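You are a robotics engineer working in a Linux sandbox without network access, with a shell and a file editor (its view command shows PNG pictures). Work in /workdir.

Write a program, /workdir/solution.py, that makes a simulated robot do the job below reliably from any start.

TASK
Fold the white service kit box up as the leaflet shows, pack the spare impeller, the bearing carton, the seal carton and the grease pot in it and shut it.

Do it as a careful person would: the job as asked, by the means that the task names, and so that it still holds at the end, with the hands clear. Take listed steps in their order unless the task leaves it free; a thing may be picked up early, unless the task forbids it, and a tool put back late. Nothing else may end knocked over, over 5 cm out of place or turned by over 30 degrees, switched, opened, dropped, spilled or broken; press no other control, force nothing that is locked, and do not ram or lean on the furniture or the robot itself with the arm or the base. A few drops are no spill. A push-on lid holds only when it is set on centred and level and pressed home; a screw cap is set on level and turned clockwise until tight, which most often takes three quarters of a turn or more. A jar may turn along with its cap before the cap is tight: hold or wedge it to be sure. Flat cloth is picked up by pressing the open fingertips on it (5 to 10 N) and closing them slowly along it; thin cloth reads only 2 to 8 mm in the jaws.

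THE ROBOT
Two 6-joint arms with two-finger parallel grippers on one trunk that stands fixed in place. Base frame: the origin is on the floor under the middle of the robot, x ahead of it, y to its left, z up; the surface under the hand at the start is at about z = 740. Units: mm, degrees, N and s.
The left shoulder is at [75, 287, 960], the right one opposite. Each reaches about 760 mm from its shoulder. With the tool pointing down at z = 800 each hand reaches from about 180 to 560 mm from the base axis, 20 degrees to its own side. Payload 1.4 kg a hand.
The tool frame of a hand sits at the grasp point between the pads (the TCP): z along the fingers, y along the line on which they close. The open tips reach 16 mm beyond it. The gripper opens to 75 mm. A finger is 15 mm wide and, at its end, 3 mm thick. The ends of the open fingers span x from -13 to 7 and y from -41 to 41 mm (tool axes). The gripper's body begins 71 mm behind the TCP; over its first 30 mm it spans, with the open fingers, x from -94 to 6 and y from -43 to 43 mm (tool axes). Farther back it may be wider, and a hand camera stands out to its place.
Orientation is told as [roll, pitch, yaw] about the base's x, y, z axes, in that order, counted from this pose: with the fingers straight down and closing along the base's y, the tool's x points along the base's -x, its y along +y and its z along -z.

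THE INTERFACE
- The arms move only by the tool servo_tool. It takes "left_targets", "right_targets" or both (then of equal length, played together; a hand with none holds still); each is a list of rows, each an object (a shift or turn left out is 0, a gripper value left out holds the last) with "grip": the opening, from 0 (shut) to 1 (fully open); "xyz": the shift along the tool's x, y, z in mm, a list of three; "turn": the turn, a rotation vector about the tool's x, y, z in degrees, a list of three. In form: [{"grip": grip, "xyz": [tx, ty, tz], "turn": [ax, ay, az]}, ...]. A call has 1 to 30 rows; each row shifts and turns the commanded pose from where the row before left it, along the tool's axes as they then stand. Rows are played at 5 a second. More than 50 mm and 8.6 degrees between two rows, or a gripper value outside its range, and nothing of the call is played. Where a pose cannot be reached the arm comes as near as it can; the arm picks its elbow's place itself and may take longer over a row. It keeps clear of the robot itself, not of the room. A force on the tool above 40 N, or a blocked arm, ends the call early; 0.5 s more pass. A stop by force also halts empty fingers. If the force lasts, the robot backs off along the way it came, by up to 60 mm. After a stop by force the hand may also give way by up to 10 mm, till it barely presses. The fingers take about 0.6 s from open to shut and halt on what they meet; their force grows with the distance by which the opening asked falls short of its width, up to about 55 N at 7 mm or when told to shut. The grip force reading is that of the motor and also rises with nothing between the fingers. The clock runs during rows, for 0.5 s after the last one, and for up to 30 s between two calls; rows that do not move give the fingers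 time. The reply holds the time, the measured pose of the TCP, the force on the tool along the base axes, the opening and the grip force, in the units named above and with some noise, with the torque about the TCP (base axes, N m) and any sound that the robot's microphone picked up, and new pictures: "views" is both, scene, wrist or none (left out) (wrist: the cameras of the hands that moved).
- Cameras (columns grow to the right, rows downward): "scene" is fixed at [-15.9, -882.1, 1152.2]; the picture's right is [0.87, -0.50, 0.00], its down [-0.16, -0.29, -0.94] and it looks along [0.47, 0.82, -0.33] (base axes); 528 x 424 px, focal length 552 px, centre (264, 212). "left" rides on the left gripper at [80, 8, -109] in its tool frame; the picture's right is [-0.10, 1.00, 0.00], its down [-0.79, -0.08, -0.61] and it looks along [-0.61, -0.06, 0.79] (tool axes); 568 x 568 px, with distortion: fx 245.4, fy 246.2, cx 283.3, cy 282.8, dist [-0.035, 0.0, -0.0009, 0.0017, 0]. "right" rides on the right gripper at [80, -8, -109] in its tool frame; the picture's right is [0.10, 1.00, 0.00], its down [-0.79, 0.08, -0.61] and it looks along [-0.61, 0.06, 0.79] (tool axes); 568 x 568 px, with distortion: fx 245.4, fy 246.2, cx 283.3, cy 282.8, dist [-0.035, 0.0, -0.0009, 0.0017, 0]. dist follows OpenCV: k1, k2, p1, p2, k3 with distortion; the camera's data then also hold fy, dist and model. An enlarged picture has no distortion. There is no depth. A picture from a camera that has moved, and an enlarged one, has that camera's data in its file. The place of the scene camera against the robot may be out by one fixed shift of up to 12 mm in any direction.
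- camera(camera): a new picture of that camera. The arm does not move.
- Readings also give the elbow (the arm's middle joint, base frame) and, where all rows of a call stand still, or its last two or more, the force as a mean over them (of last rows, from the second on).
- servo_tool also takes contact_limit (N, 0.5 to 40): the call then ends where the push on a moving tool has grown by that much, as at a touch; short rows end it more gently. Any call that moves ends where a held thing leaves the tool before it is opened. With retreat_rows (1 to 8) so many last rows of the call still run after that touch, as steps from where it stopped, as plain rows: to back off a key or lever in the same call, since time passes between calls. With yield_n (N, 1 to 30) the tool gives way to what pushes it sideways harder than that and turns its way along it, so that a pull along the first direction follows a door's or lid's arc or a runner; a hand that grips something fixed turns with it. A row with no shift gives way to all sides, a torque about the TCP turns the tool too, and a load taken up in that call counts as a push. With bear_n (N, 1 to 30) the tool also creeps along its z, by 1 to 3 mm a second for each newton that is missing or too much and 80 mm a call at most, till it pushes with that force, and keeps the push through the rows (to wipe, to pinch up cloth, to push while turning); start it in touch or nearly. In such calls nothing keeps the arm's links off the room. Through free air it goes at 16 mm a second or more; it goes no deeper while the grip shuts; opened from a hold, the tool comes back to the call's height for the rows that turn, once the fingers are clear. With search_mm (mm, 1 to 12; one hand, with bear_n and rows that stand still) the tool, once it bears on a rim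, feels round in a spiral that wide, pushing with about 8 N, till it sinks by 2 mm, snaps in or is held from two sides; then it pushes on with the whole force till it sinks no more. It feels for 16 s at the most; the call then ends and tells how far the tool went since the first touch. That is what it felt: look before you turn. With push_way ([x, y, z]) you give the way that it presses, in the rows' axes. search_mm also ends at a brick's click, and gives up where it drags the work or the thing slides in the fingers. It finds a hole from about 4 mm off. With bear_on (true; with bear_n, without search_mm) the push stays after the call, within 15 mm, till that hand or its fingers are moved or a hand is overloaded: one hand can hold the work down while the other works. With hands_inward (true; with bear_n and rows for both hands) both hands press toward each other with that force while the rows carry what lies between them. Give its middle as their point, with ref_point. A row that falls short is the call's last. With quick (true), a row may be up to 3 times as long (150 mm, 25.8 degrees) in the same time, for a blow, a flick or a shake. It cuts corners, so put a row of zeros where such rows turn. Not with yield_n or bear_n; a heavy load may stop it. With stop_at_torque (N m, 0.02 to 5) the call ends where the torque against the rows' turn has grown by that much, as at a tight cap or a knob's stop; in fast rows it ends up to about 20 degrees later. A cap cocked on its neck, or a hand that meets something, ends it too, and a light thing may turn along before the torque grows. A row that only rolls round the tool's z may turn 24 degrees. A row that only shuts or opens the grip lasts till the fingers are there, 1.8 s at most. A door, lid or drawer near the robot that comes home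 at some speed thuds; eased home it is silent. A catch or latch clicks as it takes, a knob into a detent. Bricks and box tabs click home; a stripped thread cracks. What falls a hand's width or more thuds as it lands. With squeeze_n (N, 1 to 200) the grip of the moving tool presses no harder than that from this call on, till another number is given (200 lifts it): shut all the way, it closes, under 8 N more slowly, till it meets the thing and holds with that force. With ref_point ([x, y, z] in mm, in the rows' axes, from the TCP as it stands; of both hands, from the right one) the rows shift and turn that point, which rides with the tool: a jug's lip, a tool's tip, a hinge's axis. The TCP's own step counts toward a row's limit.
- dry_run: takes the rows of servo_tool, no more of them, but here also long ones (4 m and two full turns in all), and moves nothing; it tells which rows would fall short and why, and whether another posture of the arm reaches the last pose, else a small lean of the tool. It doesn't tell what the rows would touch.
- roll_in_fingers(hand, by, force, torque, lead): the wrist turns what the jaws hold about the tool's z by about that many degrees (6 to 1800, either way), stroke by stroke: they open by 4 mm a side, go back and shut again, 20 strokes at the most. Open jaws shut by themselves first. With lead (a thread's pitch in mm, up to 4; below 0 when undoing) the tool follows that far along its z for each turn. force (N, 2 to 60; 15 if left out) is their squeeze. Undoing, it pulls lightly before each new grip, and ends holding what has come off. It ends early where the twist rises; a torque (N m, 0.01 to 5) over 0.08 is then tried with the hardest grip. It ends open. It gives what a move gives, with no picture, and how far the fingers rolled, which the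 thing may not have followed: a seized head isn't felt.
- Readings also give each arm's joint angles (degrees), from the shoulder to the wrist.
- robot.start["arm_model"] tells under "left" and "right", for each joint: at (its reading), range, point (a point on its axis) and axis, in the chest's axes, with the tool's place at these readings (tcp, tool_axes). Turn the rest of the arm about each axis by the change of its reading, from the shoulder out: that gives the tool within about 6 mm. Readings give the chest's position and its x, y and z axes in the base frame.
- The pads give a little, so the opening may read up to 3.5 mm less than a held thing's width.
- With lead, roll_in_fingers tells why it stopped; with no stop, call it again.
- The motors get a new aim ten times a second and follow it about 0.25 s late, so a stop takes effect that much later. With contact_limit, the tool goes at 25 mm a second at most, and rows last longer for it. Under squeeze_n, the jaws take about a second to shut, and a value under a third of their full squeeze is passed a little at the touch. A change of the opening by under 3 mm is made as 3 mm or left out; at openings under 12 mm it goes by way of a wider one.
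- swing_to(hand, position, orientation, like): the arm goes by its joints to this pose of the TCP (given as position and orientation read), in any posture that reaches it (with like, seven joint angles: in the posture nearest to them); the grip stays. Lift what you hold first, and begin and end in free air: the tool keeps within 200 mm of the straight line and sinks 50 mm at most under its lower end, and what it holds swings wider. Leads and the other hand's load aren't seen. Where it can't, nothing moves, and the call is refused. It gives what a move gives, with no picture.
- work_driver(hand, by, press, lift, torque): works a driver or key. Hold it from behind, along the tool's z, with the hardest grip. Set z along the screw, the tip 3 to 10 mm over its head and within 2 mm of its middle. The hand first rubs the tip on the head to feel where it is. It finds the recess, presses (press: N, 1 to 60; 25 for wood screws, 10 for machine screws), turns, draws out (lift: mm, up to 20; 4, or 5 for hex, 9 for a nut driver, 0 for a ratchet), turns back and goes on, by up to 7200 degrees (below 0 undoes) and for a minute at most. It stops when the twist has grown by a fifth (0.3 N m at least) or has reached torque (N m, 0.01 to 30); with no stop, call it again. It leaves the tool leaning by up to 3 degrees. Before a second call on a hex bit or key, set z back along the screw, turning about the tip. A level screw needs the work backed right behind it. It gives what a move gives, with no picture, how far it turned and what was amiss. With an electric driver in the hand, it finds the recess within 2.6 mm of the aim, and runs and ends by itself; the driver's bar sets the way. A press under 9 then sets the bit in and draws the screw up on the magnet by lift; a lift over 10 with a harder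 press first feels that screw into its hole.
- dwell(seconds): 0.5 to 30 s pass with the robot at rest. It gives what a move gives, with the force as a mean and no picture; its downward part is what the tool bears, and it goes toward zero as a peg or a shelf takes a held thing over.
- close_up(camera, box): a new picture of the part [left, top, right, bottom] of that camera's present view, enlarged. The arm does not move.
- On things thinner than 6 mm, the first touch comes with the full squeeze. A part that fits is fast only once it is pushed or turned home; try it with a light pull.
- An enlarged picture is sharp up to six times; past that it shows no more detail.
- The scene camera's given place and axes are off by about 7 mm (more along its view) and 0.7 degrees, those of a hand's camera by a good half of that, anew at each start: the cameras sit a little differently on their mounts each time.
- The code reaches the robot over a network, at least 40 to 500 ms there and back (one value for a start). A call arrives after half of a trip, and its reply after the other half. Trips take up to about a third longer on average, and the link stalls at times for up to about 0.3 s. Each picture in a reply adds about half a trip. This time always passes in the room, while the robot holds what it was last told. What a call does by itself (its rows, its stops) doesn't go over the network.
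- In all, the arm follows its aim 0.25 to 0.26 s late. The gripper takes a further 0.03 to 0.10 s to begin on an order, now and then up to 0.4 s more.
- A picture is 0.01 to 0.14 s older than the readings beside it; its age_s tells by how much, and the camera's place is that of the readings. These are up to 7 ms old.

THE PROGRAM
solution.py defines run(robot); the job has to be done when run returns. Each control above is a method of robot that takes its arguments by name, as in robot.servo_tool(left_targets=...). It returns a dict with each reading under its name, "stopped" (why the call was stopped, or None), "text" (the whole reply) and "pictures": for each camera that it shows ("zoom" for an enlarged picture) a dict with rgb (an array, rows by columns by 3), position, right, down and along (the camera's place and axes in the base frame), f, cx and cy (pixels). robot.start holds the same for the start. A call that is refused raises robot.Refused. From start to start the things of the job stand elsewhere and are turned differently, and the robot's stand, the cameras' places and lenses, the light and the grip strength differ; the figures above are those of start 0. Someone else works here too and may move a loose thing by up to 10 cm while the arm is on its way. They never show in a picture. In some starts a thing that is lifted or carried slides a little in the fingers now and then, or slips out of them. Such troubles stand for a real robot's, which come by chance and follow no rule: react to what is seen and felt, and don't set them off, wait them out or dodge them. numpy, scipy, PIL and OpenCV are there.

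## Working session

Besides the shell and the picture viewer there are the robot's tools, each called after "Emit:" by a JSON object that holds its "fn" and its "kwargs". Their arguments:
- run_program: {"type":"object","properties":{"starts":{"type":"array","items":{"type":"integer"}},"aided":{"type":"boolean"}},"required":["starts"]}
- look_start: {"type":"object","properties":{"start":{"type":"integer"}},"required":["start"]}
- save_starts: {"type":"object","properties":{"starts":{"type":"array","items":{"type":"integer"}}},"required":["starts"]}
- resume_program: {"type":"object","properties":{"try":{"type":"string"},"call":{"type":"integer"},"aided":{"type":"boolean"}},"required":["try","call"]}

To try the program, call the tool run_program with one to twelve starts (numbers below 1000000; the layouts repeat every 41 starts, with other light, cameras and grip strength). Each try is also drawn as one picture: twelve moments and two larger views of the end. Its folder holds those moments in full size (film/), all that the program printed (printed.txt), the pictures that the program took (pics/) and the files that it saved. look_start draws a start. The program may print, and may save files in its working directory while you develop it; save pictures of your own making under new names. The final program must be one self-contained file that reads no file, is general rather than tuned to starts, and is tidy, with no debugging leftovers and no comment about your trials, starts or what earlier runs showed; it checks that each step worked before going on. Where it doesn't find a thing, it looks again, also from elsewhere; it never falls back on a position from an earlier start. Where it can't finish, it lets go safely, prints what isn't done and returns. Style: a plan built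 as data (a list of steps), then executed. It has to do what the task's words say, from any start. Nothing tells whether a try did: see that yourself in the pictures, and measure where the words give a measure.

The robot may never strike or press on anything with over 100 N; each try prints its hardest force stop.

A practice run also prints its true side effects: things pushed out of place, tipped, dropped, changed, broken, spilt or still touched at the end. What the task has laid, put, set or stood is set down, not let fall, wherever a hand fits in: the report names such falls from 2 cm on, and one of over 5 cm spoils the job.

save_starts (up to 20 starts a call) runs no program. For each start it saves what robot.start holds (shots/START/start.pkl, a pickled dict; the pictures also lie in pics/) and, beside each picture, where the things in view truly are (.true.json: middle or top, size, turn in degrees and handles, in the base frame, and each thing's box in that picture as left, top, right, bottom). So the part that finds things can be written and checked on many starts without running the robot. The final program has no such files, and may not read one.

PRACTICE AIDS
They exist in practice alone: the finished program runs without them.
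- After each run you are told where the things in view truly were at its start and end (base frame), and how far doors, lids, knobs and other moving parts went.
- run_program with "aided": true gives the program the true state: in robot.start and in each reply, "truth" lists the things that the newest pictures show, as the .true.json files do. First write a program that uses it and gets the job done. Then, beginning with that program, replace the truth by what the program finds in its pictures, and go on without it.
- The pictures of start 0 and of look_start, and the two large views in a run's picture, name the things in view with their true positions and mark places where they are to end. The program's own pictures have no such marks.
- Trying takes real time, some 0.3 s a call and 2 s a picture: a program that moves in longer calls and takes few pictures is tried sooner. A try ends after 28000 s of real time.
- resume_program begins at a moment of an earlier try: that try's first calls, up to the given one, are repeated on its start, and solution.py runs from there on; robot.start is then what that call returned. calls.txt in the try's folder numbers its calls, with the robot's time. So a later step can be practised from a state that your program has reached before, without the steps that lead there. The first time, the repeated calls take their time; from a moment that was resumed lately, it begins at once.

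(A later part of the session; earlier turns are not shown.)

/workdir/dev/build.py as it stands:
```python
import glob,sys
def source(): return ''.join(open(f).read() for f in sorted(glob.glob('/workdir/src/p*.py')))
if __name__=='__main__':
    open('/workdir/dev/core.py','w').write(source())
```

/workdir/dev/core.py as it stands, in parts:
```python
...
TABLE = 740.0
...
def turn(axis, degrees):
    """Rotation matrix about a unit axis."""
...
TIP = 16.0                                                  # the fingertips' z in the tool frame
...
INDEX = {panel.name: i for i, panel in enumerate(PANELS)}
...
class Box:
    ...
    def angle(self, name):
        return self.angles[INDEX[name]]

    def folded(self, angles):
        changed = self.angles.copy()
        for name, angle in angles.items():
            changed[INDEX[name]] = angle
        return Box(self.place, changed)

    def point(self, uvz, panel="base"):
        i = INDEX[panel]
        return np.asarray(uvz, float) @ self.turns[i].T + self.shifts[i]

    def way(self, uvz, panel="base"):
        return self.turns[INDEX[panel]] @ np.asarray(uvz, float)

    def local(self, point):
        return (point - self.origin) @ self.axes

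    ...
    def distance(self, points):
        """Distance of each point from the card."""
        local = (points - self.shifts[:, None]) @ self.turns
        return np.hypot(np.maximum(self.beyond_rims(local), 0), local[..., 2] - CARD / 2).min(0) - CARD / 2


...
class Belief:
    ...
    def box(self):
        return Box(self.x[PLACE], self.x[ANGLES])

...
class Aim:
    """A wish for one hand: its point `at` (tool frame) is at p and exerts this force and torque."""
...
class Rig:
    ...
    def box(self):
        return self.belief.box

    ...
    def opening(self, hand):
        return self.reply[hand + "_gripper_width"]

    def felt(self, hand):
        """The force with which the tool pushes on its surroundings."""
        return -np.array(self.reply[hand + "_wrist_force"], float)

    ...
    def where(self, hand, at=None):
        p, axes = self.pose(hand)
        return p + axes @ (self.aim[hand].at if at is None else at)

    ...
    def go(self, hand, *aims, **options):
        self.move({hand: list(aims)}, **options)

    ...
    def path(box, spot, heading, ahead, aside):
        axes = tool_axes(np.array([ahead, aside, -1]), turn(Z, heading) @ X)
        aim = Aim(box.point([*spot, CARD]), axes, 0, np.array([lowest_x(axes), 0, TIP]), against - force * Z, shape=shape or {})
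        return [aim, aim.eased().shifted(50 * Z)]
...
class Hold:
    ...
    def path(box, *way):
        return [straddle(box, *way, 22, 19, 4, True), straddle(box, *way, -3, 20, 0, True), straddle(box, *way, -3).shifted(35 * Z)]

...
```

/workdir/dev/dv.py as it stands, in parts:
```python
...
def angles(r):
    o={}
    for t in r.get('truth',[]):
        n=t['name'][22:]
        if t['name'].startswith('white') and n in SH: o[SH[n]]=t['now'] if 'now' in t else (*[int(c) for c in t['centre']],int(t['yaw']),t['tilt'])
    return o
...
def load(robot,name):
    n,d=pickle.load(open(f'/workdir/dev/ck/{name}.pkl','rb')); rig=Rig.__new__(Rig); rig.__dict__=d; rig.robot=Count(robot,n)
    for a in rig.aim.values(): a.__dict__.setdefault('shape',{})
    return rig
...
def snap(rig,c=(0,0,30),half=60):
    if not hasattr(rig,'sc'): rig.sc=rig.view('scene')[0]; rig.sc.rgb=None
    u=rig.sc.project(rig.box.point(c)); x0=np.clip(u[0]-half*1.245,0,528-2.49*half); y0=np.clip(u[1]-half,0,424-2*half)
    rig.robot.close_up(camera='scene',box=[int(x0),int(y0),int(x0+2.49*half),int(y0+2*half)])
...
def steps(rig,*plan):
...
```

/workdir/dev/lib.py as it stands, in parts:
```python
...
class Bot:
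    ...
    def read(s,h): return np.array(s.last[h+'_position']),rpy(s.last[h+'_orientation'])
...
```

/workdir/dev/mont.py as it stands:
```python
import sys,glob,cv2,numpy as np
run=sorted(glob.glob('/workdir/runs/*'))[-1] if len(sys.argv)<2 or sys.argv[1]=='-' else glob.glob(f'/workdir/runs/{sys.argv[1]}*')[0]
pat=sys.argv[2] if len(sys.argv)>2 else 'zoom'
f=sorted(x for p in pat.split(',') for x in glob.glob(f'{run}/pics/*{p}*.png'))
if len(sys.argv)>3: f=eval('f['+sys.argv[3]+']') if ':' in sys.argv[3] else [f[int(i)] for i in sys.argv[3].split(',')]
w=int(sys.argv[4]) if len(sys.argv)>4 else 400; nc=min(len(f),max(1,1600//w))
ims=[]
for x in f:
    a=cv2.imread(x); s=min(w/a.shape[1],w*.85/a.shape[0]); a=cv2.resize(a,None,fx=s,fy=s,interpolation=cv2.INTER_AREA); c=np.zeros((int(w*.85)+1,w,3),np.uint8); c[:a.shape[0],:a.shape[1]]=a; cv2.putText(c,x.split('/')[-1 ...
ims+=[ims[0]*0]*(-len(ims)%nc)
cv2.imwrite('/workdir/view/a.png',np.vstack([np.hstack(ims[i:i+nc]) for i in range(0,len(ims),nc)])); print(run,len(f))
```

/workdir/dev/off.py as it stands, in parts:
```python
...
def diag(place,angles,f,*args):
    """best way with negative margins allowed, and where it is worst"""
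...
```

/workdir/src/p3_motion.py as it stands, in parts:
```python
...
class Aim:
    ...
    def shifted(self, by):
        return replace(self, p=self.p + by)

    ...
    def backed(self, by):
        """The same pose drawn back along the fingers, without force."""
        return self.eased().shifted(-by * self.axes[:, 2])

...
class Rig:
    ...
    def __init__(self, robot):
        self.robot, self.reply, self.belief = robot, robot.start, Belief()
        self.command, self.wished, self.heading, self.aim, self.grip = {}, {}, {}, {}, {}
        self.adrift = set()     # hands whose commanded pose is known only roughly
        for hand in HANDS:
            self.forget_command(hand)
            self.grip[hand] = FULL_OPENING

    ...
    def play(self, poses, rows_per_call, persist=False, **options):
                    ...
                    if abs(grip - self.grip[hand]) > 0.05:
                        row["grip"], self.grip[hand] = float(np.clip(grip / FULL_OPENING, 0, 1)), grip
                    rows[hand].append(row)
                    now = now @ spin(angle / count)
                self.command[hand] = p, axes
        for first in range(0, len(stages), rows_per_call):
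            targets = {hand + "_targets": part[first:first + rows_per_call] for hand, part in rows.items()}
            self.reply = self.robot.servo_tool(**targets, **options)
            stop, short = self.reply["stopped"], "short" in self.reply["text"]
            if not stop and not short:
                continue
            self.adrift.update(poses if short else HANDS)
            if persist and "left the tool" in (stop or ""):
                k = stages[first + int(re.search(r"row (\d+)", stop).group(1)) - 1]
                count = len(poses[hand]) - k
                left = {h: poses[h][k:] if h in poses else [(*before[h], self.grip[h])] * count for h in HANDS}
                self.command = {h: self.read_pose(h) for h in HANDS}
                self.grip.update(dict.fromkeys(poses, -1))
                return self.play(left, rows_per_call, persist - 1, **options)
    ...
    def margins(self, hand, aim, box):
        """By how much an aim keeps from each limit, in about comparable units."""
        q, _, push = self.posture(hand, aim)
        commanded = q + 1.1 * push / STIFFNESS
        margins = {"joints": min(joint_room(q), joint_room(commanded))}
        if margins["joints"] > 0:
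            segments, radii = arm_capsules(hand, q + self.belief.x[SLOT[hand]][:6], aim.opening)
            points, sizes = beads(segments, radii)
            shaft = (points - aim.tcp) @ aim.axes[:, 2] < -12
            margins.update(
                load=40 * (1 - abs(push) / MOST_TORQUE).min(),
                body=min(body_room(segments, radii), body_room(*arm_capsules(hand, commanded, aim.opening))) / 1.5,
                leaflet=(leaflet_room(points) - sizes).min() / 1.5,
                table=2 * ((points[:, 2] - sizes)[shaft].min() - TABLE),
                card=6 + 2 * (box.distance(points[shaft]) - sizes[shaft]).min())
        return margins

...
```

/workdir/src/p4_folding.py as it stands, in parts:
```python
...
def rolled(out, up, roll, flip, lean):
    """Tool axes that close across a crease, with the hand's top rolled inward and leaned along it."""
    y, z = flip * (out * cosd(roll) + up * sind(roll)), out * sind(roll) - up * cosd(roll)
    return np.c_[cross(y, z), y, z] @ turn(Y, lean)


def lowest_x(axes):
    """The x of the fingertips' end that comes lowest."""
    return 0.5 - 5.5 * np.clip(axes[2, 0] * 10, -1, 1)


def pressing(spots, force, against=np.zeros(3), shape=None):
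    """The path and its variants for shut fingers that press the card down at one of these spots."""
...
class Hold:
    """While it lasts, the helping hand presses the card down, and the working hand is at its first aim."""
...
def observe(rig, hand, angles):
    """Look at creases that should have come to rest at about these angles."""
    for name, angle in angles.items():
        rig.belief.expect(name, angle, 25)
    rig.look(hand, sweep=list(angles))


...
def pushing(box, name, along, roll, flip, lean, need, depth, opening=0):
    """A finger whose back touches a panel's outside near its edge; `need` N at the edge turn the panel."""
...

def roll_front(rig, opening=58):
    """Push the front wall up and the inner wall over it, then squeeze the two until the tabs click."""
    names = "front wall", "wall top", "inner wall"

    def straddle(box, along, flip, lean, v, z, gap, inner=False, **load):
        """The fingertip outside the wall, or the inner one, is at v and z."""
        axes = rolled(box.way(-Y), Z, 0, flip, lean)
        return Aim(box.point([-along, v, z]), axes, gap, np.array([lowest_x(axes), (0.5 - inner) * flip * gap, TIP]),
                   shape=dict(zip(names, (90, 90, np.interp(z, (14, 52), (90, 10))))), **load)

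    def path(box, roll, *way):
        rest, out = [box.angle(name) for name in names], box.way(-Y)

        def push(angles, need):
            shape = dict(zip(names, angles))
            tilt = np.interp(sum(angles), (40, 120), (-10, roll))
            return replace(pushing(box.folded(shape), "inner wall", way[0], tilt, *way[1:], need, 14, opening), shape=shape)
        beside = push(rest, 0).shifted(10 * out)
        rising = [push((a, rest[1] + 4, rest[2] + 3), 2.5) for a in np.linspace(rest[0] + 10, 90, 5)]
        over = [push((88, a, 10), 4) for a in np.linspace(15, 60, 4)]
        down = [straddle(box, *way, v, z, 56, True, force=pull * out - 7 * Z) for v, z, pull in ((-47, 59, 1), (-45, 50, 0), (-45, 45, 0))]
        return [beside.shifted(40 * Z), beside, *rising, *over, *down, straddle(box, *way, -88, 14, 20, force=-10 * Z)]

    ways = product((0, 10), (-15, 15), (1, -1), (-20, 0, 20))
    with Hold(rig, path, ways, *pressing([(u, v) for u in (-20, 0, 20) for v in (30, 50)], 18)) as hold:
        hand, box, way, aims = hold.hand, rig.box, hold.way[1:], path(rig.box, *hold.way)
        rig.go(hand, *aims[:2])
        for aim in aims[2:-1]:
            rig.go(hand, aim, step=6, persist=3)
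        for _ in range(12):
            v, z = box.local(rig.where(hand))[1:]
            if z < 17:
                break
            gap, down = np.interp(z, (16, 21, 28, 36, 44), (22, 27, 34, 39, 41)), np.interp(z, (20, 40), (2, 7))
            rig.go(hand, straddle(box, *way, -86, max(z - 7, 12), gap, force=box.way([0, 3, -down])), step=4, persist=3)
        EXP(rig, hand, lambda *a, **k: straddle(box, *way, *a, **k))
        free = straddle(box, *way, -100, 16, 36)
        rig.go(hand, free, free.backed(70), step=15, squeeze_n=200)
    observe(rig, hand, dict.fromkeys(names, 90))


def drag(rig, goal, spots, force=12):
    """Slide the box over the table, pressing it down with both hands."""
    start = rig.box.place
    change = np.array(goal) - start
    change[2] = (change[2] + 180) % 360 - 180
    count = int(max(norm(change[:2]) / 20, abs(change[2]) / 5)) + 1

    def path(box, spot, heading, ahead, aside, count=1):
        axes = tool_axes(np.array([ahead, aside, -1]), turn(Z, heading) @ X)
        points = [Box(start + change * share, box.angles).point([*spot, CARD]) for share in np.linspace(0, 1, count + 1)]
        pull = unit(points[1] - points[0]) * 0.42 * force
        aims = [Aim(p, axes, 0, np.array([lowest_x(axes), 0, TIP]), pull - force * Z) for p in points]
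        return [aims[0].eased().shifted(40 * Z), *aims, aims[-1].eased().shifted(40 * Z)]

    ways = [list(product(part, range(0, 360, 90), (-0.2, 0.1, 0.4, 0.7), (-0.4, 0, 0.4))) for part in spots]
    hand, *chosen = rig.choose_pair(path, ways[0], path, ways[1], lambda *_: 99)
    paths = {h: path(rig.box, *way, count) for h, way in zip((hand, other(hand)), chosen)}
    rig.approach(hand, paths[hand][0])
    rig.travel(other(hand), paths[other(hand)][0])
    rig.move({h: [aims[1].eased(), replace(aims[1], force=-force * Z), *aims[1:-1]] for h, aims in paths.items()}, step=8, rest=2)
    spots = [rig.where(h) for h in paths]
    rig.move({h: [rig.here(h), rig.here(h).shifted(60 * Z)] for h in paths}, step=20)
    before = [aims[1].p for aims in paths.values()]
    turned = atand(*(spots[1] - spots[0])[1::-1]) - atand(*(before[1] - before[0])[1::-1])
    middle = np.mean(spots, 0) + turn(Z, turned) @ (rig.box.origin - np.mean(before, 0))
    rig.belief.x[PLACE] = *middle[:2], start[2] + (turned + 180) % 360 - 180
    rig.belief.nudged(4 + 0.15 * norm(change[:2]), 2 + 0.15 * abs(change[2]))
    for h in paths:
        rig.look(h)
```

Emit:
{"fn": "resume_program", "kwargs": {"try": "041_start0", "call": 251, "aided": true}}

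```text
start 0: the program ran to its end; ended at 587 s after 47 calls; force stops 0; side effects: none; picture: runs/044_start0/film.png
truly, at the start (base frame, mm): white service kit box middle [428.0, 18.0, 741.0], turned -175.0 degrees; spare impeller middle [639.0, 179.0, 749.0], turned 109.0 degrees; white service kit box inside top [428.0, 16.0, 743.0], turned -175.0 degrees; bearing carton middle [424.0, 270.0, 748.0], turned -92.0 degrees; seal carton middle [508.0, -498.0, 749.0], turned -111.0 degrees; grease pot middle [302.0, -366.0, 749.0], turned -155.0 degrees; white service kit box right lid wing middle [334.0, -213.0, 741.0], turned to 0.0 degrees (shut 90.0, open 0.0); white service kit box lid middle [446.0, -201.0, 741.0], turned to 0.0 degrees (shut 90.0, open 0.0); white service kit box lid flap middle [454.0, -303.0, 741.0], turned to 0.0 degrees (shut 90.0, open 0.0); white service kit box right back ear middle [315.0, -104.0, 741.0], turned to 0.0 degrees (shut 90.0, open 0.0); white service kit box right front ear middle [297.0, 120.0, 741.0], turned to -0.0 degrees (shut 90.0, open 0.0); white service kit box back wall middle [437.0, -94.0, 741.0], turned to -0.0 degrees (shut 90.0, open 0.0); white service kit box right side middle [306.0, 8.0, 741.0], turned to 0.0 degrees (shut 90.0, open 0.0); white service kit box left lid wing middle [557.0, -195.0, 741.0], turned to 0.0 degrees (shut 90.0, open 0.0); white service kit box front wall middle [419.0, 130.0, 741.0], turned to -0.0 degrees (shut 90.0, open 0.0); white service kit box wall top middle [416.0, 158.0, 741.0], turned to -0.0 degrees (shut 90.0, open 0.0)
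truly, at the end (base frame, mm): white service kit box middle [388.0, 30.0, 741.0], turned -179.0 degrees; spare impeller middle [639.0, 179.0, 749.0], turned 109.0 degrees; white service kit box inside top [388.0, 28.0, 743.0], turned -179.0 degrees; bearing carton middle [424.0, 270.0, 748.0], turned -92.0 degrees; seal carton middle [508.0, -498.0, 749.0], turned -111.0 degrees; grease pot middle [302.0, -366.0, 749.0], turned -155.0 degrees; white service kit box inner wall middle [387.0, 122.0, 796.0], turned to 59.5 degrees (shut 90.0, open 0.0); white service kit box wall top middle [386.0, 147.0, 785.0], turned to 51.7 degrees (shut 90.0, open 0.0); white service kit box right back ear middle [318.0, -54.0, 771.0], turned to 90.6 degrees (shut 90.0, open 0.0); white service kit box front wall middle [387.0, 132.0, 762.0], turned to 52.4 degrees (shut 90.0, open 0.0); white service kit box left front ear middle [458.0, 116.0, 771.0], turned to 86.3 degrees (shut 90.0, open 0.0); white service kit box back wall middle [390.0, -82.0, 742.0], turned to 0.1 degrees (shut 90.0, open 0.0); white service kit box left back ear middle [461.0, -52.0, 771.0], turned to 90.7 degrees (shut 90.0, open 0.0); white service kit box right front ear middle [316.0, 113.0, 771.0], turned to 87.0 degrees (shut 90.0, open 0.0); white service kit box right side middle [288.0, 28.0, 767.0], turned to 82.4 degrees (shut 90.0, open 0.0); white service kit box left side middle [488.0, 31.0, 767.0], turned to 82.2 degrees (shut 90.0, open 0.0)
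truly, parts that move: white service kit box right lid wing turns from 90 (shut) to 0 (open) degrees: 0 at the start, 0 to 0 on the way, 0 at the end; white service kit box lid turns from 90 (shut) to 0 (open) degrees: 0 at the start, 0 to 0 on the way, 0 at the end; white service kit box lid flap turns from 90 (shut) to 0 (open) degrees: 0 at the start, 0 to 0 on the way, 0 at the end; white service kit box right back ear turns from 90 (shut) to 0 (open) degrees: 0 at the start, 0 to 90.7 on the way, 90.6 at the end; white service kit box right front ear turns from 90 (shut) to 0 (open) degrees: -0 at the start, -0 to 111.7 on the way, 87 at the end; white service kit box back wall turns from 90 (shut) to 0 (open) degrees: -0 at the start, -0 to 1.5 on the way, 0.1 at the end; white service kit box right side turns from 90 (shut) to 0 (open) degrees: 0 at the start, 0 to 90.1 on the way, 82.4 at the end; white service kit box left lid wing turns from 90 (shut) to 0 (open) degrees: 0 at the start, 0 to 0 on the way, 0 at the end
CK squeeze 044_start0 call 283 t 567.5
sq8 284 [89.2, 96.9, 61.9, 90.4, 90.1] 22.0 5.7 [-15.7 -82.2  17.8]
sq15 285 [88.8, 96.4, 63.3, 89.5, 90.0] 21.1 12.9 [-15.8 -82.8  17.7]
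sq25 286 [88.8, 93.7, 67.0, 89.5, 89.6] 20.2 24.8 [-15.5 -83.1  18.1]
roll-5 288 [90.5, 85.6, 76.4, 91.1, 89.0] 19.6 29.9 [-14.7 -82.7  19.1]
roll-10 289 [90.6, 84.6, 77.8, 92.0, 88.9] 20.2 33.2 [-15.  -82.3  23.9]
roll5 290 [89.8, 69.5, 109.1, 89.8, 88.2] 10.1 28.8 [-14.9 -87.2  19.2]
roll10 291 [89.7, 66.6, 109.8, 89.6, 88.3] 11.5 33.8 [-15.3 -86.5  18.9]
t586 roll_front  FW=52/52 IW=60/59 LBE=91/91 LFE=86/86 LS=82/82 RBE=91/91 RFE=87/87 RS=82/82 WT=52/52 d(-0,3,0.0)@388,30,-179
CK front 044_start0 call 297 t 586.0
```

```bash
cd /workdir; dev/ls | tail -18 | head -11; ls runs/044*/pics | tail
```

```text
274 l@-14,-86,47 e1,0,7 F1,3,-12 w42/6
275 l@-14,-86,47 e1,0,7 F0,5,-11 w42/6
276 l@-14,-86,46 e1,0,7 F1,4,-12 w42/6
277 l@-14,-86,46 e1,0,7 F1,4,-10 w42/6
278 l@-14,-86,46 e1,0,7 F1,3,-12 w42/6 WT=69
279 l@-14,-86,46 e1,0,7 F0,3,-11 w42/5
280 l@-14,-86,46 e1,0,7 F0,4,-12 w42/6
281 l@-14,-86,46 e1,0,7 F0,4,-11 w42/6
282 l@-14,-86,46 e1,0,7 F0,4,-11 w42/6
283 l@-14,-86,45 e1,0,7 F1,4,-11 w42/5
284 EXP l@-16,-82,18 e-1,6,6 F-1,0,-5 w22/6 IW=62 FW=89 WT=97 LFE=90 RFE=90 RS=90 LS=90
343_right.json
343_right.png
347_scene.json
347_scene.png
348_left.json
348_left.png
349_scene.json
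349_scene.png
350_zoom.json
350_zoom.png
```

```bash
cd /workdir; ls runs/044*/pics | tail -24 | grep png; dev/ls | tail -26 | head -9;  python3 dev/mont.py - '*_right.png' -2: 560
```

```text
301_scene.png
303_left.png
308_left.png
338_right.png
343_right.png
347_scene.png
348_left.png
349_scene.png
350_zoom.png
266 l@-15,-60,91 e0,7,0 F-3,4,-2 w58/0 IW=13 WT=21 LFE=107 RFE=111
267 l@-15,-50,83 e0,7,-1 F-3,3,-4 w58/0 WT=36
268 l@-16,-42,71 e-1,7,-3 F-2,2,-4 w58/0 WT=53 LFE=105
269 l@-15,-41,58 e0,6,-1 F1,-1,-8 w55/1 IW=22 WT=62 LFE=107 RFE=106 RS=84 LS=84
270 l@-16,-40,52 e-1,5,2 F0,0,-10 w55/0 WT=67 IW=25 FW=91 RS=86 LS=86
271 l@-15,-40,51 e0,5,6 F1,0,-11 w55/0 WT=65 IW=30
272 l@-15,-86,47 e0,0,3 F-1,6,-10 w42/6 IW=33 WT=68 LFE=105 RFE=104 RS=88 LS=88
273 l@-14,-86,47 e1,0,7 F1,3,-11 w42/6
274 l@-14,-86,47 e1,0,7 F1,3,-12 w42/6Traceback (most recent call last):
  File "/workdir/dev/mont.py", line 10, in <module>
    ims+=[ims[0]*0]*(-len(ims)%nc)
          ~~~^^^
IndexError: list index out of range
```

View /workdir/view/a.png

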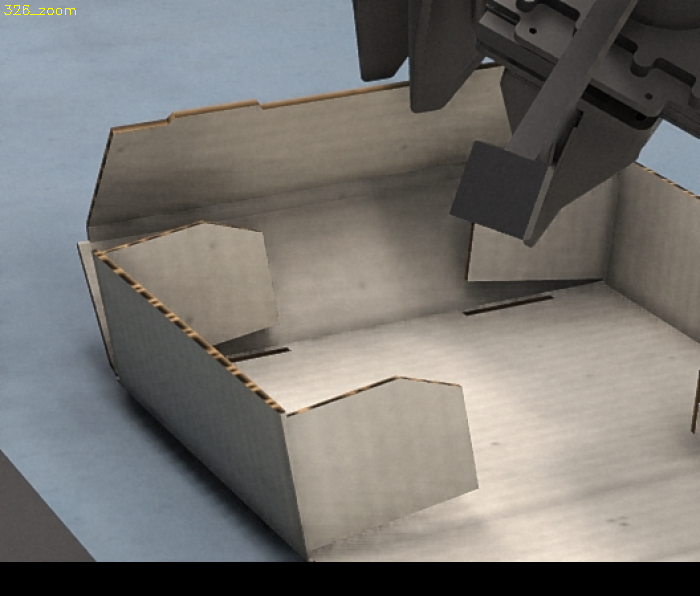

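```bash
cd /workdir; python3 -c "
import cv2,numpy as np
a=[cv2.imread(f'runs/044_start0/pics/{n}_right.png') for n in (338,343)]
cv2.imwrite('view/a.png',np.hstack(a))"
```

```text
(no output)
```

View /workdir/view/a.png

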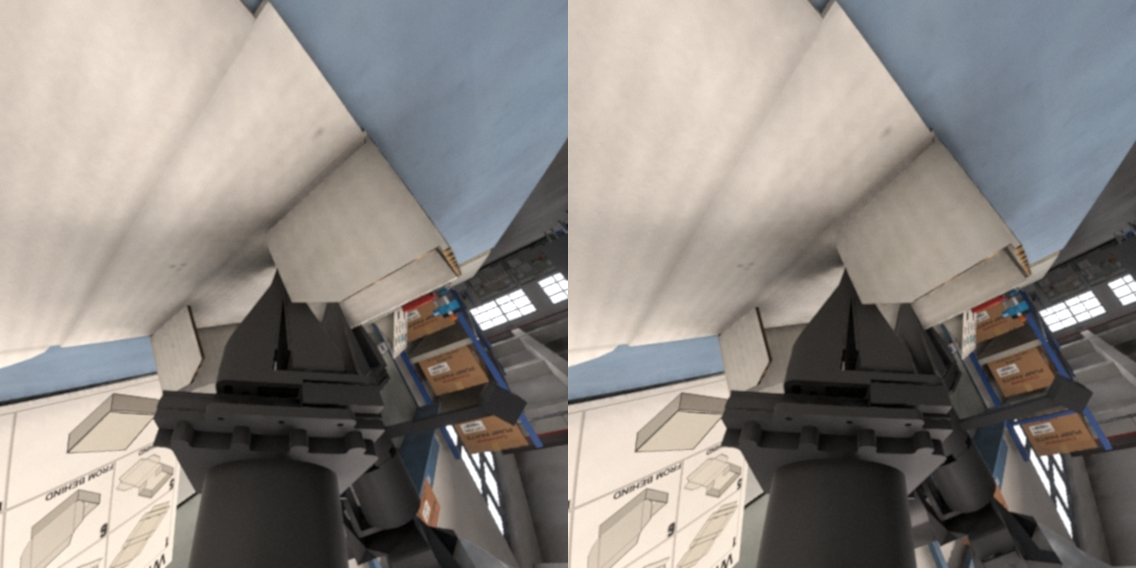

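```bash
cd /workdir; cat > solution.py <<'E'
import sys; sys.path.insert(0,'/workdir/dev')
from dv import *
def pr(rig,t):
    a=angles(rig.robot.last); print(t,rig.robot.n,[a[k] for k in ('FW','WT','IW','LFE','LS')],rig.opening('left'),rig.reply['left_finger_force'],rig.box.local(rig.where('left')).round(1),(rig.box.axes.T@rig.felt('left')).round())
def run(robot):
    rig=load(robot,'squeeze'); h='left'; B=rig.box; a0=rig.aim[h]; u=B.way(X)
    def st(roll,z=12,v=-88,F=(0,0,0)):
        at=a0.at.copy(); at[1]=np.sign(at[1])*5
        return Aim(B.point([-15,v,z]),turn(u,roll)@a0.axes,10,at,B.way(F),bite=10)
    for tag,a,f in (('a',st(0),8),('b',st(0,8),8),('c',st(8,8),8),('d',st(8,8),20),('e',st(8,8),35),('f',st(0,8),35),('g',st(-6,8),20),('h',st(-12,8),20),('i',st(-12,8),40),('j',st(-20,8),40),('k',st(-20,8,F=(0,0,-15)),55),('l',st(-10,8),6)):
        rig.go(h,a,rest=3,squeeze_n=f,persist=3); pr(rig,tag)
E
```

```text
(no output)
```

Emit:
{"fn": "resume_program", "kwargs": {"try": "044_start0", "call": 283, "aided": true}}

```text
start 0: the program ran to its end; ended at 589 s after 12 calls; force stops 0; side effects: sk box is still touched; sk box front is still touched; sk box inner is still touched; picture: runs/045_start0/film.png
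truly, at the start (base frame, mm): white service kit box middle [428.0, 18.0, 741.0], turned -175.0 degrees; spare impeller middle [639.0, 179.0, 749.0], turned 109.0 degrees; white service kit box inside top [428.0, 16.0, 743.0], turned -175.0 degrees; bearing carton middle [424.0, 270.0, 748.0], turned -92.0 degrees; seal carton middle [508.0, -498.0, 749.0], turned -111.0 degrees; grease pot middle [302.0, -366.0, 749.0], turned -155.0 degrees; white service kit box right lid wing middle [334.0, -213.0, 741.0], turned to 0.0 degrees (shut 90.0, open 0.0); white service kit box lid middle [446.0, -201.0, 741.0], turned to 0.0 degrees (shut 90.0, open 0.0); white service kit box lid flap middle [454.0, -303.0, 741.0], turned to 0.0 degrees (shut 90.0, open 0.0); white service kit box right back ear middle [315.0, -104.0, 741.0], turned to 0.0 degrees (shut 90.0, open 0.0); white service kit box right front ear middle [297.0, 120.0, 741.0], turned to -0.0 degrees (shut 90.0, open 0.0); white service kit box back wall middle [437.0, -94.0, 741.0], turned to -0.0 degrees (shut 90.0, open 0.0); white service kit box right side middle [306.0, 8.0, 741.0], turned to 0.0 degrees (shut 90.0, open 0.0); white service kit box left lid wing middle [557.0, -195.0, 741.0], turned to 0.0 degrees (shut 90.0, open 0.0); white service kit box front wall middle [419.0, 130.0, 741.0], turned to -0.0 degrees (shut 90.0, open 0.0); white service kit box wall top middle [416.0, 158.0, 741.0], turned to -0.0 degrees (shut 90.0, open 0.0)
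truly, at the end (base frame, mm): white service kit box middle [389.0, 28.0, 741.0], turned -180.0 degrees; spare impeller middle [639.0, 179.0, 749.0], turned 109.0 degrees; white service kit box inside top [389.0, 27.0, 743.0], turned -180.0 degrees; bearing carton middle [424.0, 270.0, 748.0], turned -92.0 degrees; seal carton middle [508.0, -498.0, 749.0], turned -111.0 degrees; grease pot middle [302.0, -366.0, 749.0], turned -155.0 degrees; white service kit box front wall middle [388.0, 115.0, 767.0], turned to 90.5 degrees (shut 90.0, open 0.0); white service kit box inner wall middle [388.0, 108.0, 768.0], turned to 98.5 degrees (shut 90.0, open 0.0); white service kit box wall top middle [388.0, 111.0, 793.0], turned to 81.9 degrees (shut 90.0, open 0.0); white service kit box left front ear middle [456.0, 112.0, 768.0], turned to 90.0 degrees (shut 90.0, open 0.0); white service kit box right back ear middle [321.0, -55.0, 767.0], turned to 90.6 degrees (shut 90.0, open 0.0); white service kit box back wall middle [390.0, -84.0, 741.0], turned to 0.1 degrees (shut 90.0, open 0.0); white service kit box right front ear middle [321.0, 111.0, 768.0], turned to 90.0 degrees (shut 90.0, open 0.0); white service kit box left back ear middle [458.0, -54.0, 767.0], turned to 90.6 degrees (shut 90.0, open 0.0); white service kit box right side middle [292.0, 28.0, 767.0], turned to 88.9 degrees (shut 90.0, open 0.0); white service kit box left side middle [486.0, 29.0, 767.0], turned to 88.9 degrees (shut 90.0, open 0.0)
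truly, parts that move: white service kit box right lid wing turns from 90 (shut) to 0 (open) degrees: 0 at the start, 0 to 0 on the way, 0 at the end; white service kit box lid turns from 90 (shut) to 0 (open) degrees: 0 at the start, 0 to 0 on the way, 0 at the end; white service kit box lid flap turns from 90 (shut) to 0 (open) degrees: 0 at the start, 0 to 0 on the way, 0 at the end; white service kit box right back ear turns from 90 (shut) to 0 (open) degrees: 0 at the start, 0 to 90.7 on the way, 90.6 at the end; white service kit box right front ear turns from 90 (shut) to 0 (open) degrees: -0 at the start, -0 to 111.7 on the way, 90 at the end; white service kit box back wall turns from 90 (shut) to 0 (open) degrees: -0 at the start, -0 to 2.7 on the way, 0.1 at the end; white service kit box right side turns from 90 (shut) to 0 (open) degrees: 0 at the start, 0 to 90.2 on the way, 88.9 at the end; white service kit box left lid wing turns from 90 (shut) to 0 (open) degrees: 0 at the start, 0 to 0 on the way, 0 at the end
a 284 [89.7, 97.0, 61.1, 91.1, 90.2] 21.8 5.8 [-15.3 -81.9  18.8] [-1. -1. -4.]
b 285 [89.6, 97.1, 61.1, 90.3, 90.1] 21.4 4.8 [-15.2 -82.2  18.8] [-0. -1. -9.]
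c 286 [88.8, 96.9, 62.5, 89.6, 90.1] 20.9 7.1 [-15.1 -82.4  16.4] [ 1. -0. -2.]
d 287 [88.8, 96.4, 63.2, 89.5, 90.1] 20.3 19.1 [-15.2 -82.7  16.4] [ 3.  0. -2.]
e 288 [88.8, 95.8, 64.2, 89.5, 90.0] 20.0 31.0 [-15.3 -82.7  16.4] [ 3. -0. -2.]
f 289 [88.8, 95.2, 65.1, 89.5, 90.0] 19.8 29.8 [-15.1 -82.7  18.7] [-2.  2. -5.]
g 290 [90.5, 88.7, 71.8, 90.7, 89.2] 20.3 23.1 [-14.9 -82.2  20.3] [-2.  4. -5.]
h 291 [90.6, 87.9, 72.9, 92.0, 89.1] 22.7 23.1 [-14.7 -83.   22. ] [-2.  5. -6.]
i 292 [90.6, 86.1, 75.5, 92.1, 89.1] 22.1 30.7 [-15.  -83.2  22.1] [-1.  4. -6.]
j 293 [90.6, 85.1, 77.0, 92.1, 89.0] 23.9 35.5 [-15.2 -82.5  30.9] [-1.  7. -8.]
k 294 [90.5, 72.1, 108.0, 90.0, 88.4] 15.7 54.8 [-15.1 -89.3  25.6] [  2.   7. -23.]
SOUND 295 ['heard: click, click']
l 295 [90.5, 81.9, 98.5, 90.0, 88.9] 14.0 5.1 [-15.  -88.7   9.2] [ 2. -0.  0.]
```

```bash
cd /workdir
python3 - <<'E'
s=open('src/p4_folding.py').read()
a=s.index("def roll_front("); b=s.index("def drag(")
s=s[:a]+'''def roll_front(rig, opening=58):
    """Push the front wall up and the inner wall over it, then squeeze the two until the tabs click."""
    names = "front wall", "wall top", "inner wall"

    def straddle(box, along, flip, lean, v, z, gap, roll=0, inner=False, **load):
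        """The fingertip outside the wall, or the inner one, is at v and z."""
        axes = rolled(box.way(-Y), Z, roll, flip, lean)
        return Aim(box.point([-along, v, z]), axes, gap, np.array([lowest_x(axes), (0.5 - inner) * flip * gap, TIP]),
                   shape=dict(zip(names, (90, 90, np.interp(z, (14, 52), (90, 10))))), **load)

    def path(box, roll, *way):
        rest, out = [box.angle(name) for name in names], box.way(-Y)

        def push(angles, need):
            shape = dict(zip(names, angles))
            tilt = np.interp(sum(angles), (40, 120), (-10, roll))
            return replace(pushing(box.folded(shape), "inner wall", way[0], tilt, *way[1:], need, 14, opening), shape=shape)
        beside = push(rest, 0).shifted(10 * out)
        rising = [push((a, rest[1] + 4, rest[2] + 3), 2.5) for a in np.linspace(rest[0] + 10, 90, 5)]
        over = [push((88, a, 10), 4) for a in np.linspace(15, 60, 4)]
        down = [straddle(box, *way, -48, z, 56, inner=True, force=pull * out - 7 * Z) for z, pull in ((59, 2), (49, 1.5), (43, 0))]
        shut = [straddle(box, *way, -88, 7, 10, tilt, force=-5 * Z, bite=10) for tilt in (5, -6, 10)]
        return [beside.shifted(40 * Z), beside, *rising, *over, *down, *shut]

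    ways = product((0, 10), (-15, 15), (1, -1), (-20, 0, 20))
    with Hold(rig, path, ways, *pressing([(u, v) for u in (-20, 0, 20) for v in (30, 50)], 18)) as hold:
        hand, box, way, aims = hold.hand, rig.box, hold.way[1:], path(rig.box, *hold.way)
        rig.go(hand, *aims[:2])
        for aim in aims[2:-3]:
            rig.go(hand, aim, step=6, persist=3)
        rig.heard = ""
        for _ in range(3):
            for down in (3, 10, 16):
                rig.go(hand, straddle(box, *way, -87.5, 6, 31, 5, force=-down * Z), step=5, rest=1, squeeze_n=10, persist=3)
                if rig.where(hand)[2] < TABLE + 11:
                    break
            for aim, squeeze in zip(aims[-3:], (45, 45, 6)):
                rig.go(hand, aim, rest=3, squeeze_n=squeeze, persist=3)
            if rig.heard.count("click") >= 2:
                break
        free = straddle(box, *way, -100, 12, 36)
        rig.go(hand, free, free.backed(75), step=15, squeeze_n=200)
    observe(rig, hand, dict.fromkeys(names, 90))


'''+s[b:]
open('src/p4_folding.py','w').write(s)
s=open('src/p3_motion.py').read()
s=s.replace('''            stop, short = self.reply["stopped"], "short" in self.reply["text"]
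''','''            stop, short = self.reply["stopped"], "short" in self.reply["text"]
            self.heard += " ".join(re.findall(r"heard:.*", self.reply["text"]))
''')
s=s.replace('''        self.adrift = set() ''','''        self.heard = ""
        self.adrift = set() ''')
open('src/p3_motion.py','w').write(s)
s=open('dev/dv.py').read()
s=s.replace("    for a in rig.aim.values(): a.__dict__","    rig.heard=''\n    for a in rig.aim.values(): a.__dict__")
open('dev/dv.py','w').write(s)
E
python3 dev/build.py; cat > solution.py <<'E'
import sys; sys.path.insert(0,'/workdir/dev')
from dv import *
def run(robot):
    rig=load(robot,'fraised')
    steps(rig,(roll_front,),('front',)); snap(rig,(0,-40,30),50)
E
```

```text
(no output)
```

Emit:
{"fn": "resume_program", "kwargs": {"try": "041_start0", "call": 251, "aided": true}}

```text
start 0: the program ran to its end; ended at 529 s after 1 calls; force stops 0; side effects: none; picture: runs/046_start0/film.png
truly, at the start (base frame, mm): white service kit box middle [428.0, 18.0, 741.0], turned -175.0 degrees; spare impeller middle [639.0, 179.0, 749.0], turned 109.0 degrees; white service kit box inside top [428.0, 16.0, 743.0], turned -175.0 degrees; bearing carton middle [424.0, 270.0, 748.0], turned -92.0 degrees; seal carton middle [508.0, -498.0, 749.0], turned -111.0 degrees; grease pot middle [302.0, -366.0, 749.0], turned -155.0 degrees; white service kit box right lid wing middle [334.0, -213.0, 741.0], turned to 0.0 degrees (shut 90.0, open 0.0); white service kit box lid middle [446.0, -201.0, 741.0], turned to 0.0 degrees (shut 90.0, open 0.0); white service kit box lid flap middle [454.0, -303.0, 741.0], turned to 0.0 degrees (shut 90.0, open 0.0); white service kit box right back ear middle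 [315.0, -104.0, 741.0], turned to 0.0 degrees (shut 90.0, open 0.0); white service kit box right front ear middle [297.0, 120.0, 741.0], turned to -0.0 degrees (shut 90.0, open 0.0); white service kit box back wall middle [437.0, -94.0, 741.0], turned to -0.0 degrees (shut 90.0, open 0.0); white service kit box right side middle [306.0, 8.0, 741.0], turned to 0.0 degrees (shut 90.0, open 0.0); white service kit box left lid wing middle [557.0, -195.0, 741.0], turned to 0.0 degrees (shut 90.0, open 0.0); white service kit box front wall middle [419.0, 130.0, 741.0], turned to -0.0 degrees (shut 90.0, open 0.0); white service kit box wall top middle [416.0, 158.0, 741.0], turned to -0.0 degrees (shut 90.0, open 0.0)
truly, at the end (base frame, mm): white service kit box middle [388.0, 31.0, 741.0], turned -179.0 degrees; spare impeller middle [639.0, 179.0, 749.0], turned 109.0 degrees; white service kit box inside top [388.0, 29.0, 743.0], turned -179.0 degrees; bearing carton middle [424.0, 270.0, 748.0], turned -92.0 degrees; seal carton middle [508.0, -498.0, 749.0], turned -111.0 degrees; grease pot middle [302.0, -366.0, 749.0], turned -155.0 degrees; white service kit box inner wall middle [385.0, 196.0, 767.0], turned to 0.2 degrees (shut 90.0, open 0.0); white service kit box wall top middle [386.0, 169.0, 758.0], turned to 0.0 degrees (shut 90.0, open 0.0); white service kit box front wall middle [386.0, 142.0, 749.0], turned to 17.8 degrees (shut 90.0, open 0.0); white service kit box right back ear middle [318.0, -54.0, 771.0], turned to 90.7 degrees (shut 90.0, open 0.0); white service kit box left back ear middle [462.0, -51.0, 771.0], turned to 90.7 degrees (shut 90.0, open 0.0); white service kit box back wall middle [390.0, -82.0, 742.0], turned to 0.0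 degrees (shut 90.0, open 0.0); white service kit box right front ear middle [316.0, 112.0, 771.0], turned to 90.2 degrees (shut 90.0, open 0.0); white service kit box right side middle [288.0, 29.0, 767.0], turned to 82.2 degrees (shut 90.0, open 0.0); white service kit box left front ear middle [459.0, 115.0, 771.0], turned to 90.0 degrees (shut 90.0, open 0.0); white service kit box left side middle [489.0, 32.0, 767.0], turned to 80.7 degrees (shut 90.0, open 0.0)
truly, parts that move: white service kit box right lid wing turns from 90 (shut) to 0 (open) degrees: 0 at the start, 0 to 0 on the way, 0 at the end; white service kit box lid turns from 90 (shut) to 0 (open) degrees: 0 at the start, 0 to 0 on the way, 0 at the end; white service kit box lid flap turns from 90 (shut) to 0 (open) degrees: 0 at the start, 0 to 0 on the way, 0 at the end; white service kit box right back ear turns from 90 (shut) to 0 (open) degrees: 0 at the start, 0 to 90.7 on the way, 90.7 at the end; white service kit box right front ear turns from 90 (shut) to 0 (open) degrees: -0 at the start, -0 to 90.2 on the way, 90.2 at the end; white service kit box back wall turns from 90 (shut) to 0 (open) degrees: -0 at the start, -0 to -0 on the way, 0 at the end; white service kit box right side turns from 90 (shut) to 0 (open) degrees: 0 at the start, 0 to 82.2 on the way, 82.2 at the end; white service kit box left lid wing turns from 90 (shut) to 0 (open) degrees: 0 at the start, 0 to 0 on the way, 0 at the end
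TROUBLE roll_front [] the arms can't do that together where the box lies
```

```bash
cd /workdir; dev/ls | tail -11
```

```text
grep: /workdir/runs/046_start0/log.txt: No such file or directory
```

```bash
cd /workdir; cat dev/off.py dev/t13.py
```

```text
"""offline rig for feasibility scans"""
import sys; sys.path.insert(0,'/workdir/dev')
from core import *
import core,pickle,time
np.set_printoptions(precision=1,suppress=True,linewidth=170)
class Done(Exception): pass
class FakeRobot:
    start=pickle.load(open('/workdir/shots/0/start.pkl','rb'))
class OffRig(Rig):
    def choose(s,path,ways,hands=HANDS):
        b=s.rank(path,ways,hands); raise Done((b[0][0],b[0][1],b[0][2],b[0][4]) if b else None)
    def choose_pair(s,path,ways,helping,helps,m):
        try: h,w,hp=Rig.choose_pair(s,path,ways,helping,helps,m)
        except Trouble: raise Done(None)
        a=s.rank(path,[w],[h])[0]; b=s.rank(helping,[hp],[other(h)])[0]; gap=arm_room(s.sweep(h,a[3]),s.sweep(other(h),b[3]))
        raise Done((soft_min([a[0],b[0],gap/2]),h,(w,hp),{**a[4],**{'H'+k:v for k,v in b[4].items()},'gap':gap/2,'twist':m(a[3],b[3])}))
def probe(place,angles,f,*args):
    rig=OffRig(FakeRobot); rig.belief.x[PLACE]=place
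    for k,v in angles.items(): rig.belief.expect(k,v,1)
    try: f(rig,*args)
    except Done as d: return d.args[0]
def brief(r):
    if r is None: return 'X'
    k=min(r[3],key=r[3].get); return f'{r[1][0]}{r[3][k]:.0f}{k[:3]}'
def diag(place,angles,f,*args):
    """best way with negative margins allowed, and where it is worst"""
    class D(OffRig):
        def one(s,path,ways,hands):
            out=[]
            for hand in hands:
                best=None
                for w in ways:
                    aims=path(s.box,*w); ms=[s.margins(hand,a,s.box.folded(a.shape)) for a in aims]
                    least={}
                    for i,m in enumerate(ms):
                        for k,v in m.items():
                            if v<least.get(k,(99,))[0]: least[k]=(round(v),i)
                    sc=soft_min(v[0] for v in least.values())
                    if best is None or sc>best[0]: best=(round(sc),hand[0],tuple(round(c) if np.isscalar(c) and abs(c)>=1 else c for c in w),{k:v for k,v in least.items() if v[0]<10})
                out.append(best)
            return out
        def choose(s,path,ways,hands=HANDS): raise Done(s.one(path,list(ways),hands))
        def choose_pair(s,path,ways,helping,helps,m): raise Done(s.one(path,list(ways),HANDS)+['H']+s.one(helping,list(helps)[::3],HANDS))
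    rig=D(FakeRobot); rig.belief.x[PLACE]=place
    for k,v in angles.items(): rig.belief.expect(k,v,1)
    try: f(rig,*args)
    except Done as d: print(args[0] if args else f.__name__,*d.args[0])
from off import *
from multiprocessing import Pool
S={'left side':82,'right side':82}; EARH=[(u,v) for u in (-40,40) for v in (-120,-50,50,120)]
def f(pl): return pl,[(lambda r:(brief(r),r and r[2][0]))(probe(pl,S,twist_ear,n,EARH)) for n in INDEX if 'ear' in n]
if __name__=='__main__':
  for r in Pool(2).imap(f,[(x,y,180) for x in (365,390,415) for y in (0,80)]): print(*r)
```

```bash
cd /workdir; cat > dev/t14.py <<'E'
from off import *
S={'left side':82,'right side':82,'front wall':18,**{n:90 for n in INDEX if 'ear' in n}}
diag((388,31,181),S,roll_front)
E
cd dev; python3 t14.py
```

```text
roll_front (-9, 'l', (0, 15, 1, 20), {'joints': (1, 8), 'card': (-8, 16)}) (-12, 'r', (0, -15, -1, 0), {'joints': (-12, 6)}) H (16, 'l', ((20, 30), 90, -0.2, -0.8), {}) (17, 'r', ((20, 50), 225, 0.1, 0.8), {})
```

```bash
cd /workdir; python3 - <<'E'
s=open('src/p3_motion.py').read()
s=s.replace("card=6 + 2 * (box.distance(points[shaft]) - sizes[shaft]).min())","card=6 + 2 * (box.distance(points[shaft]) - sizes[shaft] * (aim.bite == 0)).min())")
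open('src/p3_motion.py','w').write(s)
E
python3 dev/build.py; cd dev; python3 t14.py
```

```text
roll_front (3, 'l', (0, -15, 1, -20), {'card': (3, 16)}) (-12, 'r', (0, -15, 1, -20), {'joints': (-12, 6), 'card': (3, 16)}) H (16, 'l', ((20, 30), 90, -0.2, -0.8), {}) (17, 'r', ((20, 50), 225, 0.1, 0.8), {})
```

Emit:
{"fn": "resume_program", "kwargs": {"try": "041_start0", "call": 251, "aided": true}}

```text
start 0: the program ran to its end; ended at 587 s after 38 calls; force stops 0; side effects: none; picture: runs/047_start0/film.png
truly, at the start (base frame, mm): white service kit box middle [428.0, 18.0, 741.0], turned -175.0 degrees; spare impeller middle [639.0, 179.0, 749.0], turned 109.0 degrees; white service kit box inside top [428.0, 16.0, 743.0], turned -175.0 degrees; bearing carton middle [424.0, 270.0, 748.0], turned -92.0 degrees; seal carton middle [508.0, -498.0, 749.0], turned -111.0 degrees; grease pot middle [302.0, -366.0, 749.0], turned -155.0 degrees; white service kit box right lid wing middle [334.0, -213.0, 741.0], turned to 0.0 degrees (shut 90.0, open 0.0); white service kit box lid middle [446.0, -201.0, 741.0], turned to 0.0 degrees (shut 90.0, open 0.0); white service kit box lid flap middle [454.0, -303.0, 741.0], turned to 0.0 degrees (shut 90.0, open 0.0); white service kit box right back ear middle [315.0, -104.0, 741.0], turned to 0.0 degrees (shut 90.0, open 0.0); white service kit box right front ear middle [297.0, 120.0, 741.0], turned to -0.0 degrees (shut 90.0, open 0.0); white service kit box back wall middle [437.0, -94.0, 741.0], turned to -0.0 degrees (shut 90.0, open 0.0); white service kit box right side middle [306.0, 8.0, 741.0], turned to 0.0 degrees (shut 90.0, open 0.0); white service kit box left lid wing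 middle [557.0, -195.0, 741.0], turned to 0.0 degrees (shut 90.0, open 0.0); white service kit box front wall middle [419.0, 130.0, 741.0], turned to -0.0 degrees (shut 90.0, open 0.0); white service kit box wall top middle [416.0, 158.0, 741.0], turned to -0.0 degrees (shut 90.0, open 0.0)
truly, at the end (base frame, mm): white service kit box middle [389.0, 30.0, 741.0], turned -179.0 degrees; spare impeller middle [639.0, 179.0, 749.0], turned 109.0 degrees; white service kit box inside top [389.0, 29.0, 743.0], turned -179.0 degrees; bearing carton middle [424.0, 270.0, 748.0], turned -92.0 degrees; seal carton middle [508.0, -498.0, 749.0], turned -111.0 degrees; grease pot middle [302.0, -366.0, 749.0], turned -155.0 degrees; white service kit box wall top middle [387.0, 114.0, 793.0], turned to 76.8 degrees (shut 90.0, open 0.0); white service kit box inner wall middle [387.0, 110.0, 769.0], turned to 102.2 degrees (shut 90.0, open 0.0); white service kit box front wall middle [387.0, 117.0, 767.0], turned to 89.6 degrees (shut 90.0, open 0.0); white service kit box right back ear middle [322.0, -54.0, 768.0], turned to 90.6 degrees (shut 90.0, open 0.0); white service kit box right front ear middle [319.0, 112.0, 768.0], turned to 89.6 degrees (shut 90.0, open 0.0); white service kit box back wall middle [391.0, -82.0, 742.0], turned to 0.1 degrees (shut 90.0, open 0.0); white service kit box left back ear middle [459.0, -51.0, 768.0], turned to 90.6 degrees (shut 90.0, open 0.0); white service kit box right side middle [292.0, 28.0, 767.0], turned to 88.6 degrees (shut 90.0, open 0.0); white service kit box left front ear middle [455.0, 115.0, 768.0], turned to 89.6 degrees (shut 90.0, open 0.0); white service kit box left side middle [486.0, 32.0, 767.0], turned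 to 88.6 degrees (shut 90.0, open 0.0)
truly, parts that move: white service kit box right lid wing turns from 90 (shut) to 0 (open) degrees: 0 at the start, 0 to 0 on the way, 0 at the end; white service kit box lid turns from 90 (shut) to 0 (open) degrees: 0 at the start, -0.1 to 0 on the way, -0.1 at the end; white service kit box lid flap turns from 90 (shut) to 0 (open) degrees: 0 at the start, 0 to 0 on the way, 0 at the end; white service kit box right back ear turns from 90 (shut) to 0 (open) degrees: 0 at the start, 0 to 90.7 on the way, 90.6 at the end; white service kit box right front ear turns from 90 (shut) to 0 (open) degrees: -0 at the start, -0 to 111.8 on the way, 89.6 at the end; white service kit box back wall turns from 90 (shut) to 0 (open) degrees: -0 at the start, -0 to 0.1 on the way, 0.1 at the end; white service kit box right side turns from 90 (shut) to 0 (open) degrees: 0 at the start, 0 to 91.4 on the way, 88.6 at the end; white service kit box left lid wing turns from 90 (shut) to 0 (open) degrees: 0 at the start, 0 to 0 on the way, 0 at the end
t586 roll_front  FW=90/90 IW=102/102 LBE=91/91 LFE=90/90 LS=89/89 RBE=91/91 RFE=90/90 RS=89/89 WT=77/77 d(-2,3,0.1)@389,30,-179
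CK front 047_start0 call 288 t 585.5
```

```bash
cd /workdir; dev/ls | tail -11
```

```text
274 l@11,-87,6 e-4,1,-1 F3,-7,-4 w9/43 IW=111 WT=69
275 l@12,-90,3 e-3,-2,-4 F-2,4,-4 w13/9 IW=102 WT=78
276 l@13,-99,5 e-2,-11,-1 F3,0,-2 w31/0 IW=101
277 l@12,-88,2 e-3,0,-5 F2,0,-2 w9/38 box389,29,741,-179,0 IW=103
278 l@13,-88,2 e-2,0,-5 F3,-7,0 w9/43 box388,31,742,-179,0 IW=105 WT=75
279 l@14,-91,3 e-1,-3,-4 F-2,3,-4 w14/9 IW=102 WT=78
280 l@15,-100,5 e0,-13,-1 F3,0,-3 w31/0 IW=101
281 l@14,-89,2 e-1,-1,-5 F1,1,-2 w9/38 IW=103
282 l@14,-87,1 e-1,1,-6 F4,-7,-2 w9/43 IW=105 WT=75
283 l@14,-90,3 e-1,-2,-4 F0,4,-6 w14/7 IW=104 WT=77
284 l@15,-98,89 e0,2,2 F0,0,0 w36/0 IW=102
```

```bash
cd /workdir; dev/ls | tail -19 | head -8; python3 - <<'E'
s=open('src/p4_folding.py').read()
a=s.index('        rig.heard = ""\n        for _ in range(3):\n            for down'); b=s.index("    observe(rig, hand, dict.fromkeys(names, 90))")
s=s[:a]+'''        rig.heard = ""
        for down in (3, 10, 16):
            rig.go(hand, straddle(box, *way, -87.5, 6, 31, 5, force=-down * Z), step=5, rest=1, squeeze_n=10, persist=3)
            if rig.where(hand)[2] < TABLE + 11:
                break
        for aim, squeeze in zip(aims[-3:], (45, 45, 8)):
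            rig.go(hand, aim, rest=3, squeeze_n=squeeze, persist=3)
        free, top = straddle(box, *way, -95, 10, 24), straddle(box, *way, -83.5, 54, 0)
        rig.go(hand, free, free.backed(58), top.shifted(12 * Z), step=20, squeeze_n=200)
        rig.go(hand, top, replace(top, force=-18 * Z), step=4, rest=2)
        rig.go(hand, top, top.backed(40), step=15)
'''+s[b:]
open('src/p4_folding.py','w').write(s)
E
python3 dev/build.py
```

```text
266 l@14,-59,92 e-1,7,1 F-2,4,-3 w58/0 IW=13 WT=20 RFE=111 LFE=107
267 l@14,-50,83 e-1,7,0 F-3,3,-4 w58/0 WT=36
268 l@14,-42,71 e-1,7,-2 F-1,1,-4 w58/0 WT=52 LFE=105
269 l@14,-42,57 e-1,6,-2 F1,-2,-7 w55/2 IW=16 WT=71 FW=89 RFE=103 RS=85 LS=85
270 l@14,-46,44 e-1,2,-5 F2,-1,-7 w55/1 WT=91 FW=86 RFE=98 LFE=99 RS=91 LS=92
271 l@14,-45,43 e-1,3,0 F1,0,-10 w55/0
272 l@12,-89,8 e-3,-1,2 F0,1,-3 w32/4 IW=58 FW=90 WT=97 RFE=91 LFE=91 LS=90
273 l@11,-88,7 e-4,0,0 F0,1,-3 w9/37 IW=110 WT=70 RFE=90 LFE=90 RS=88 LS=88
```

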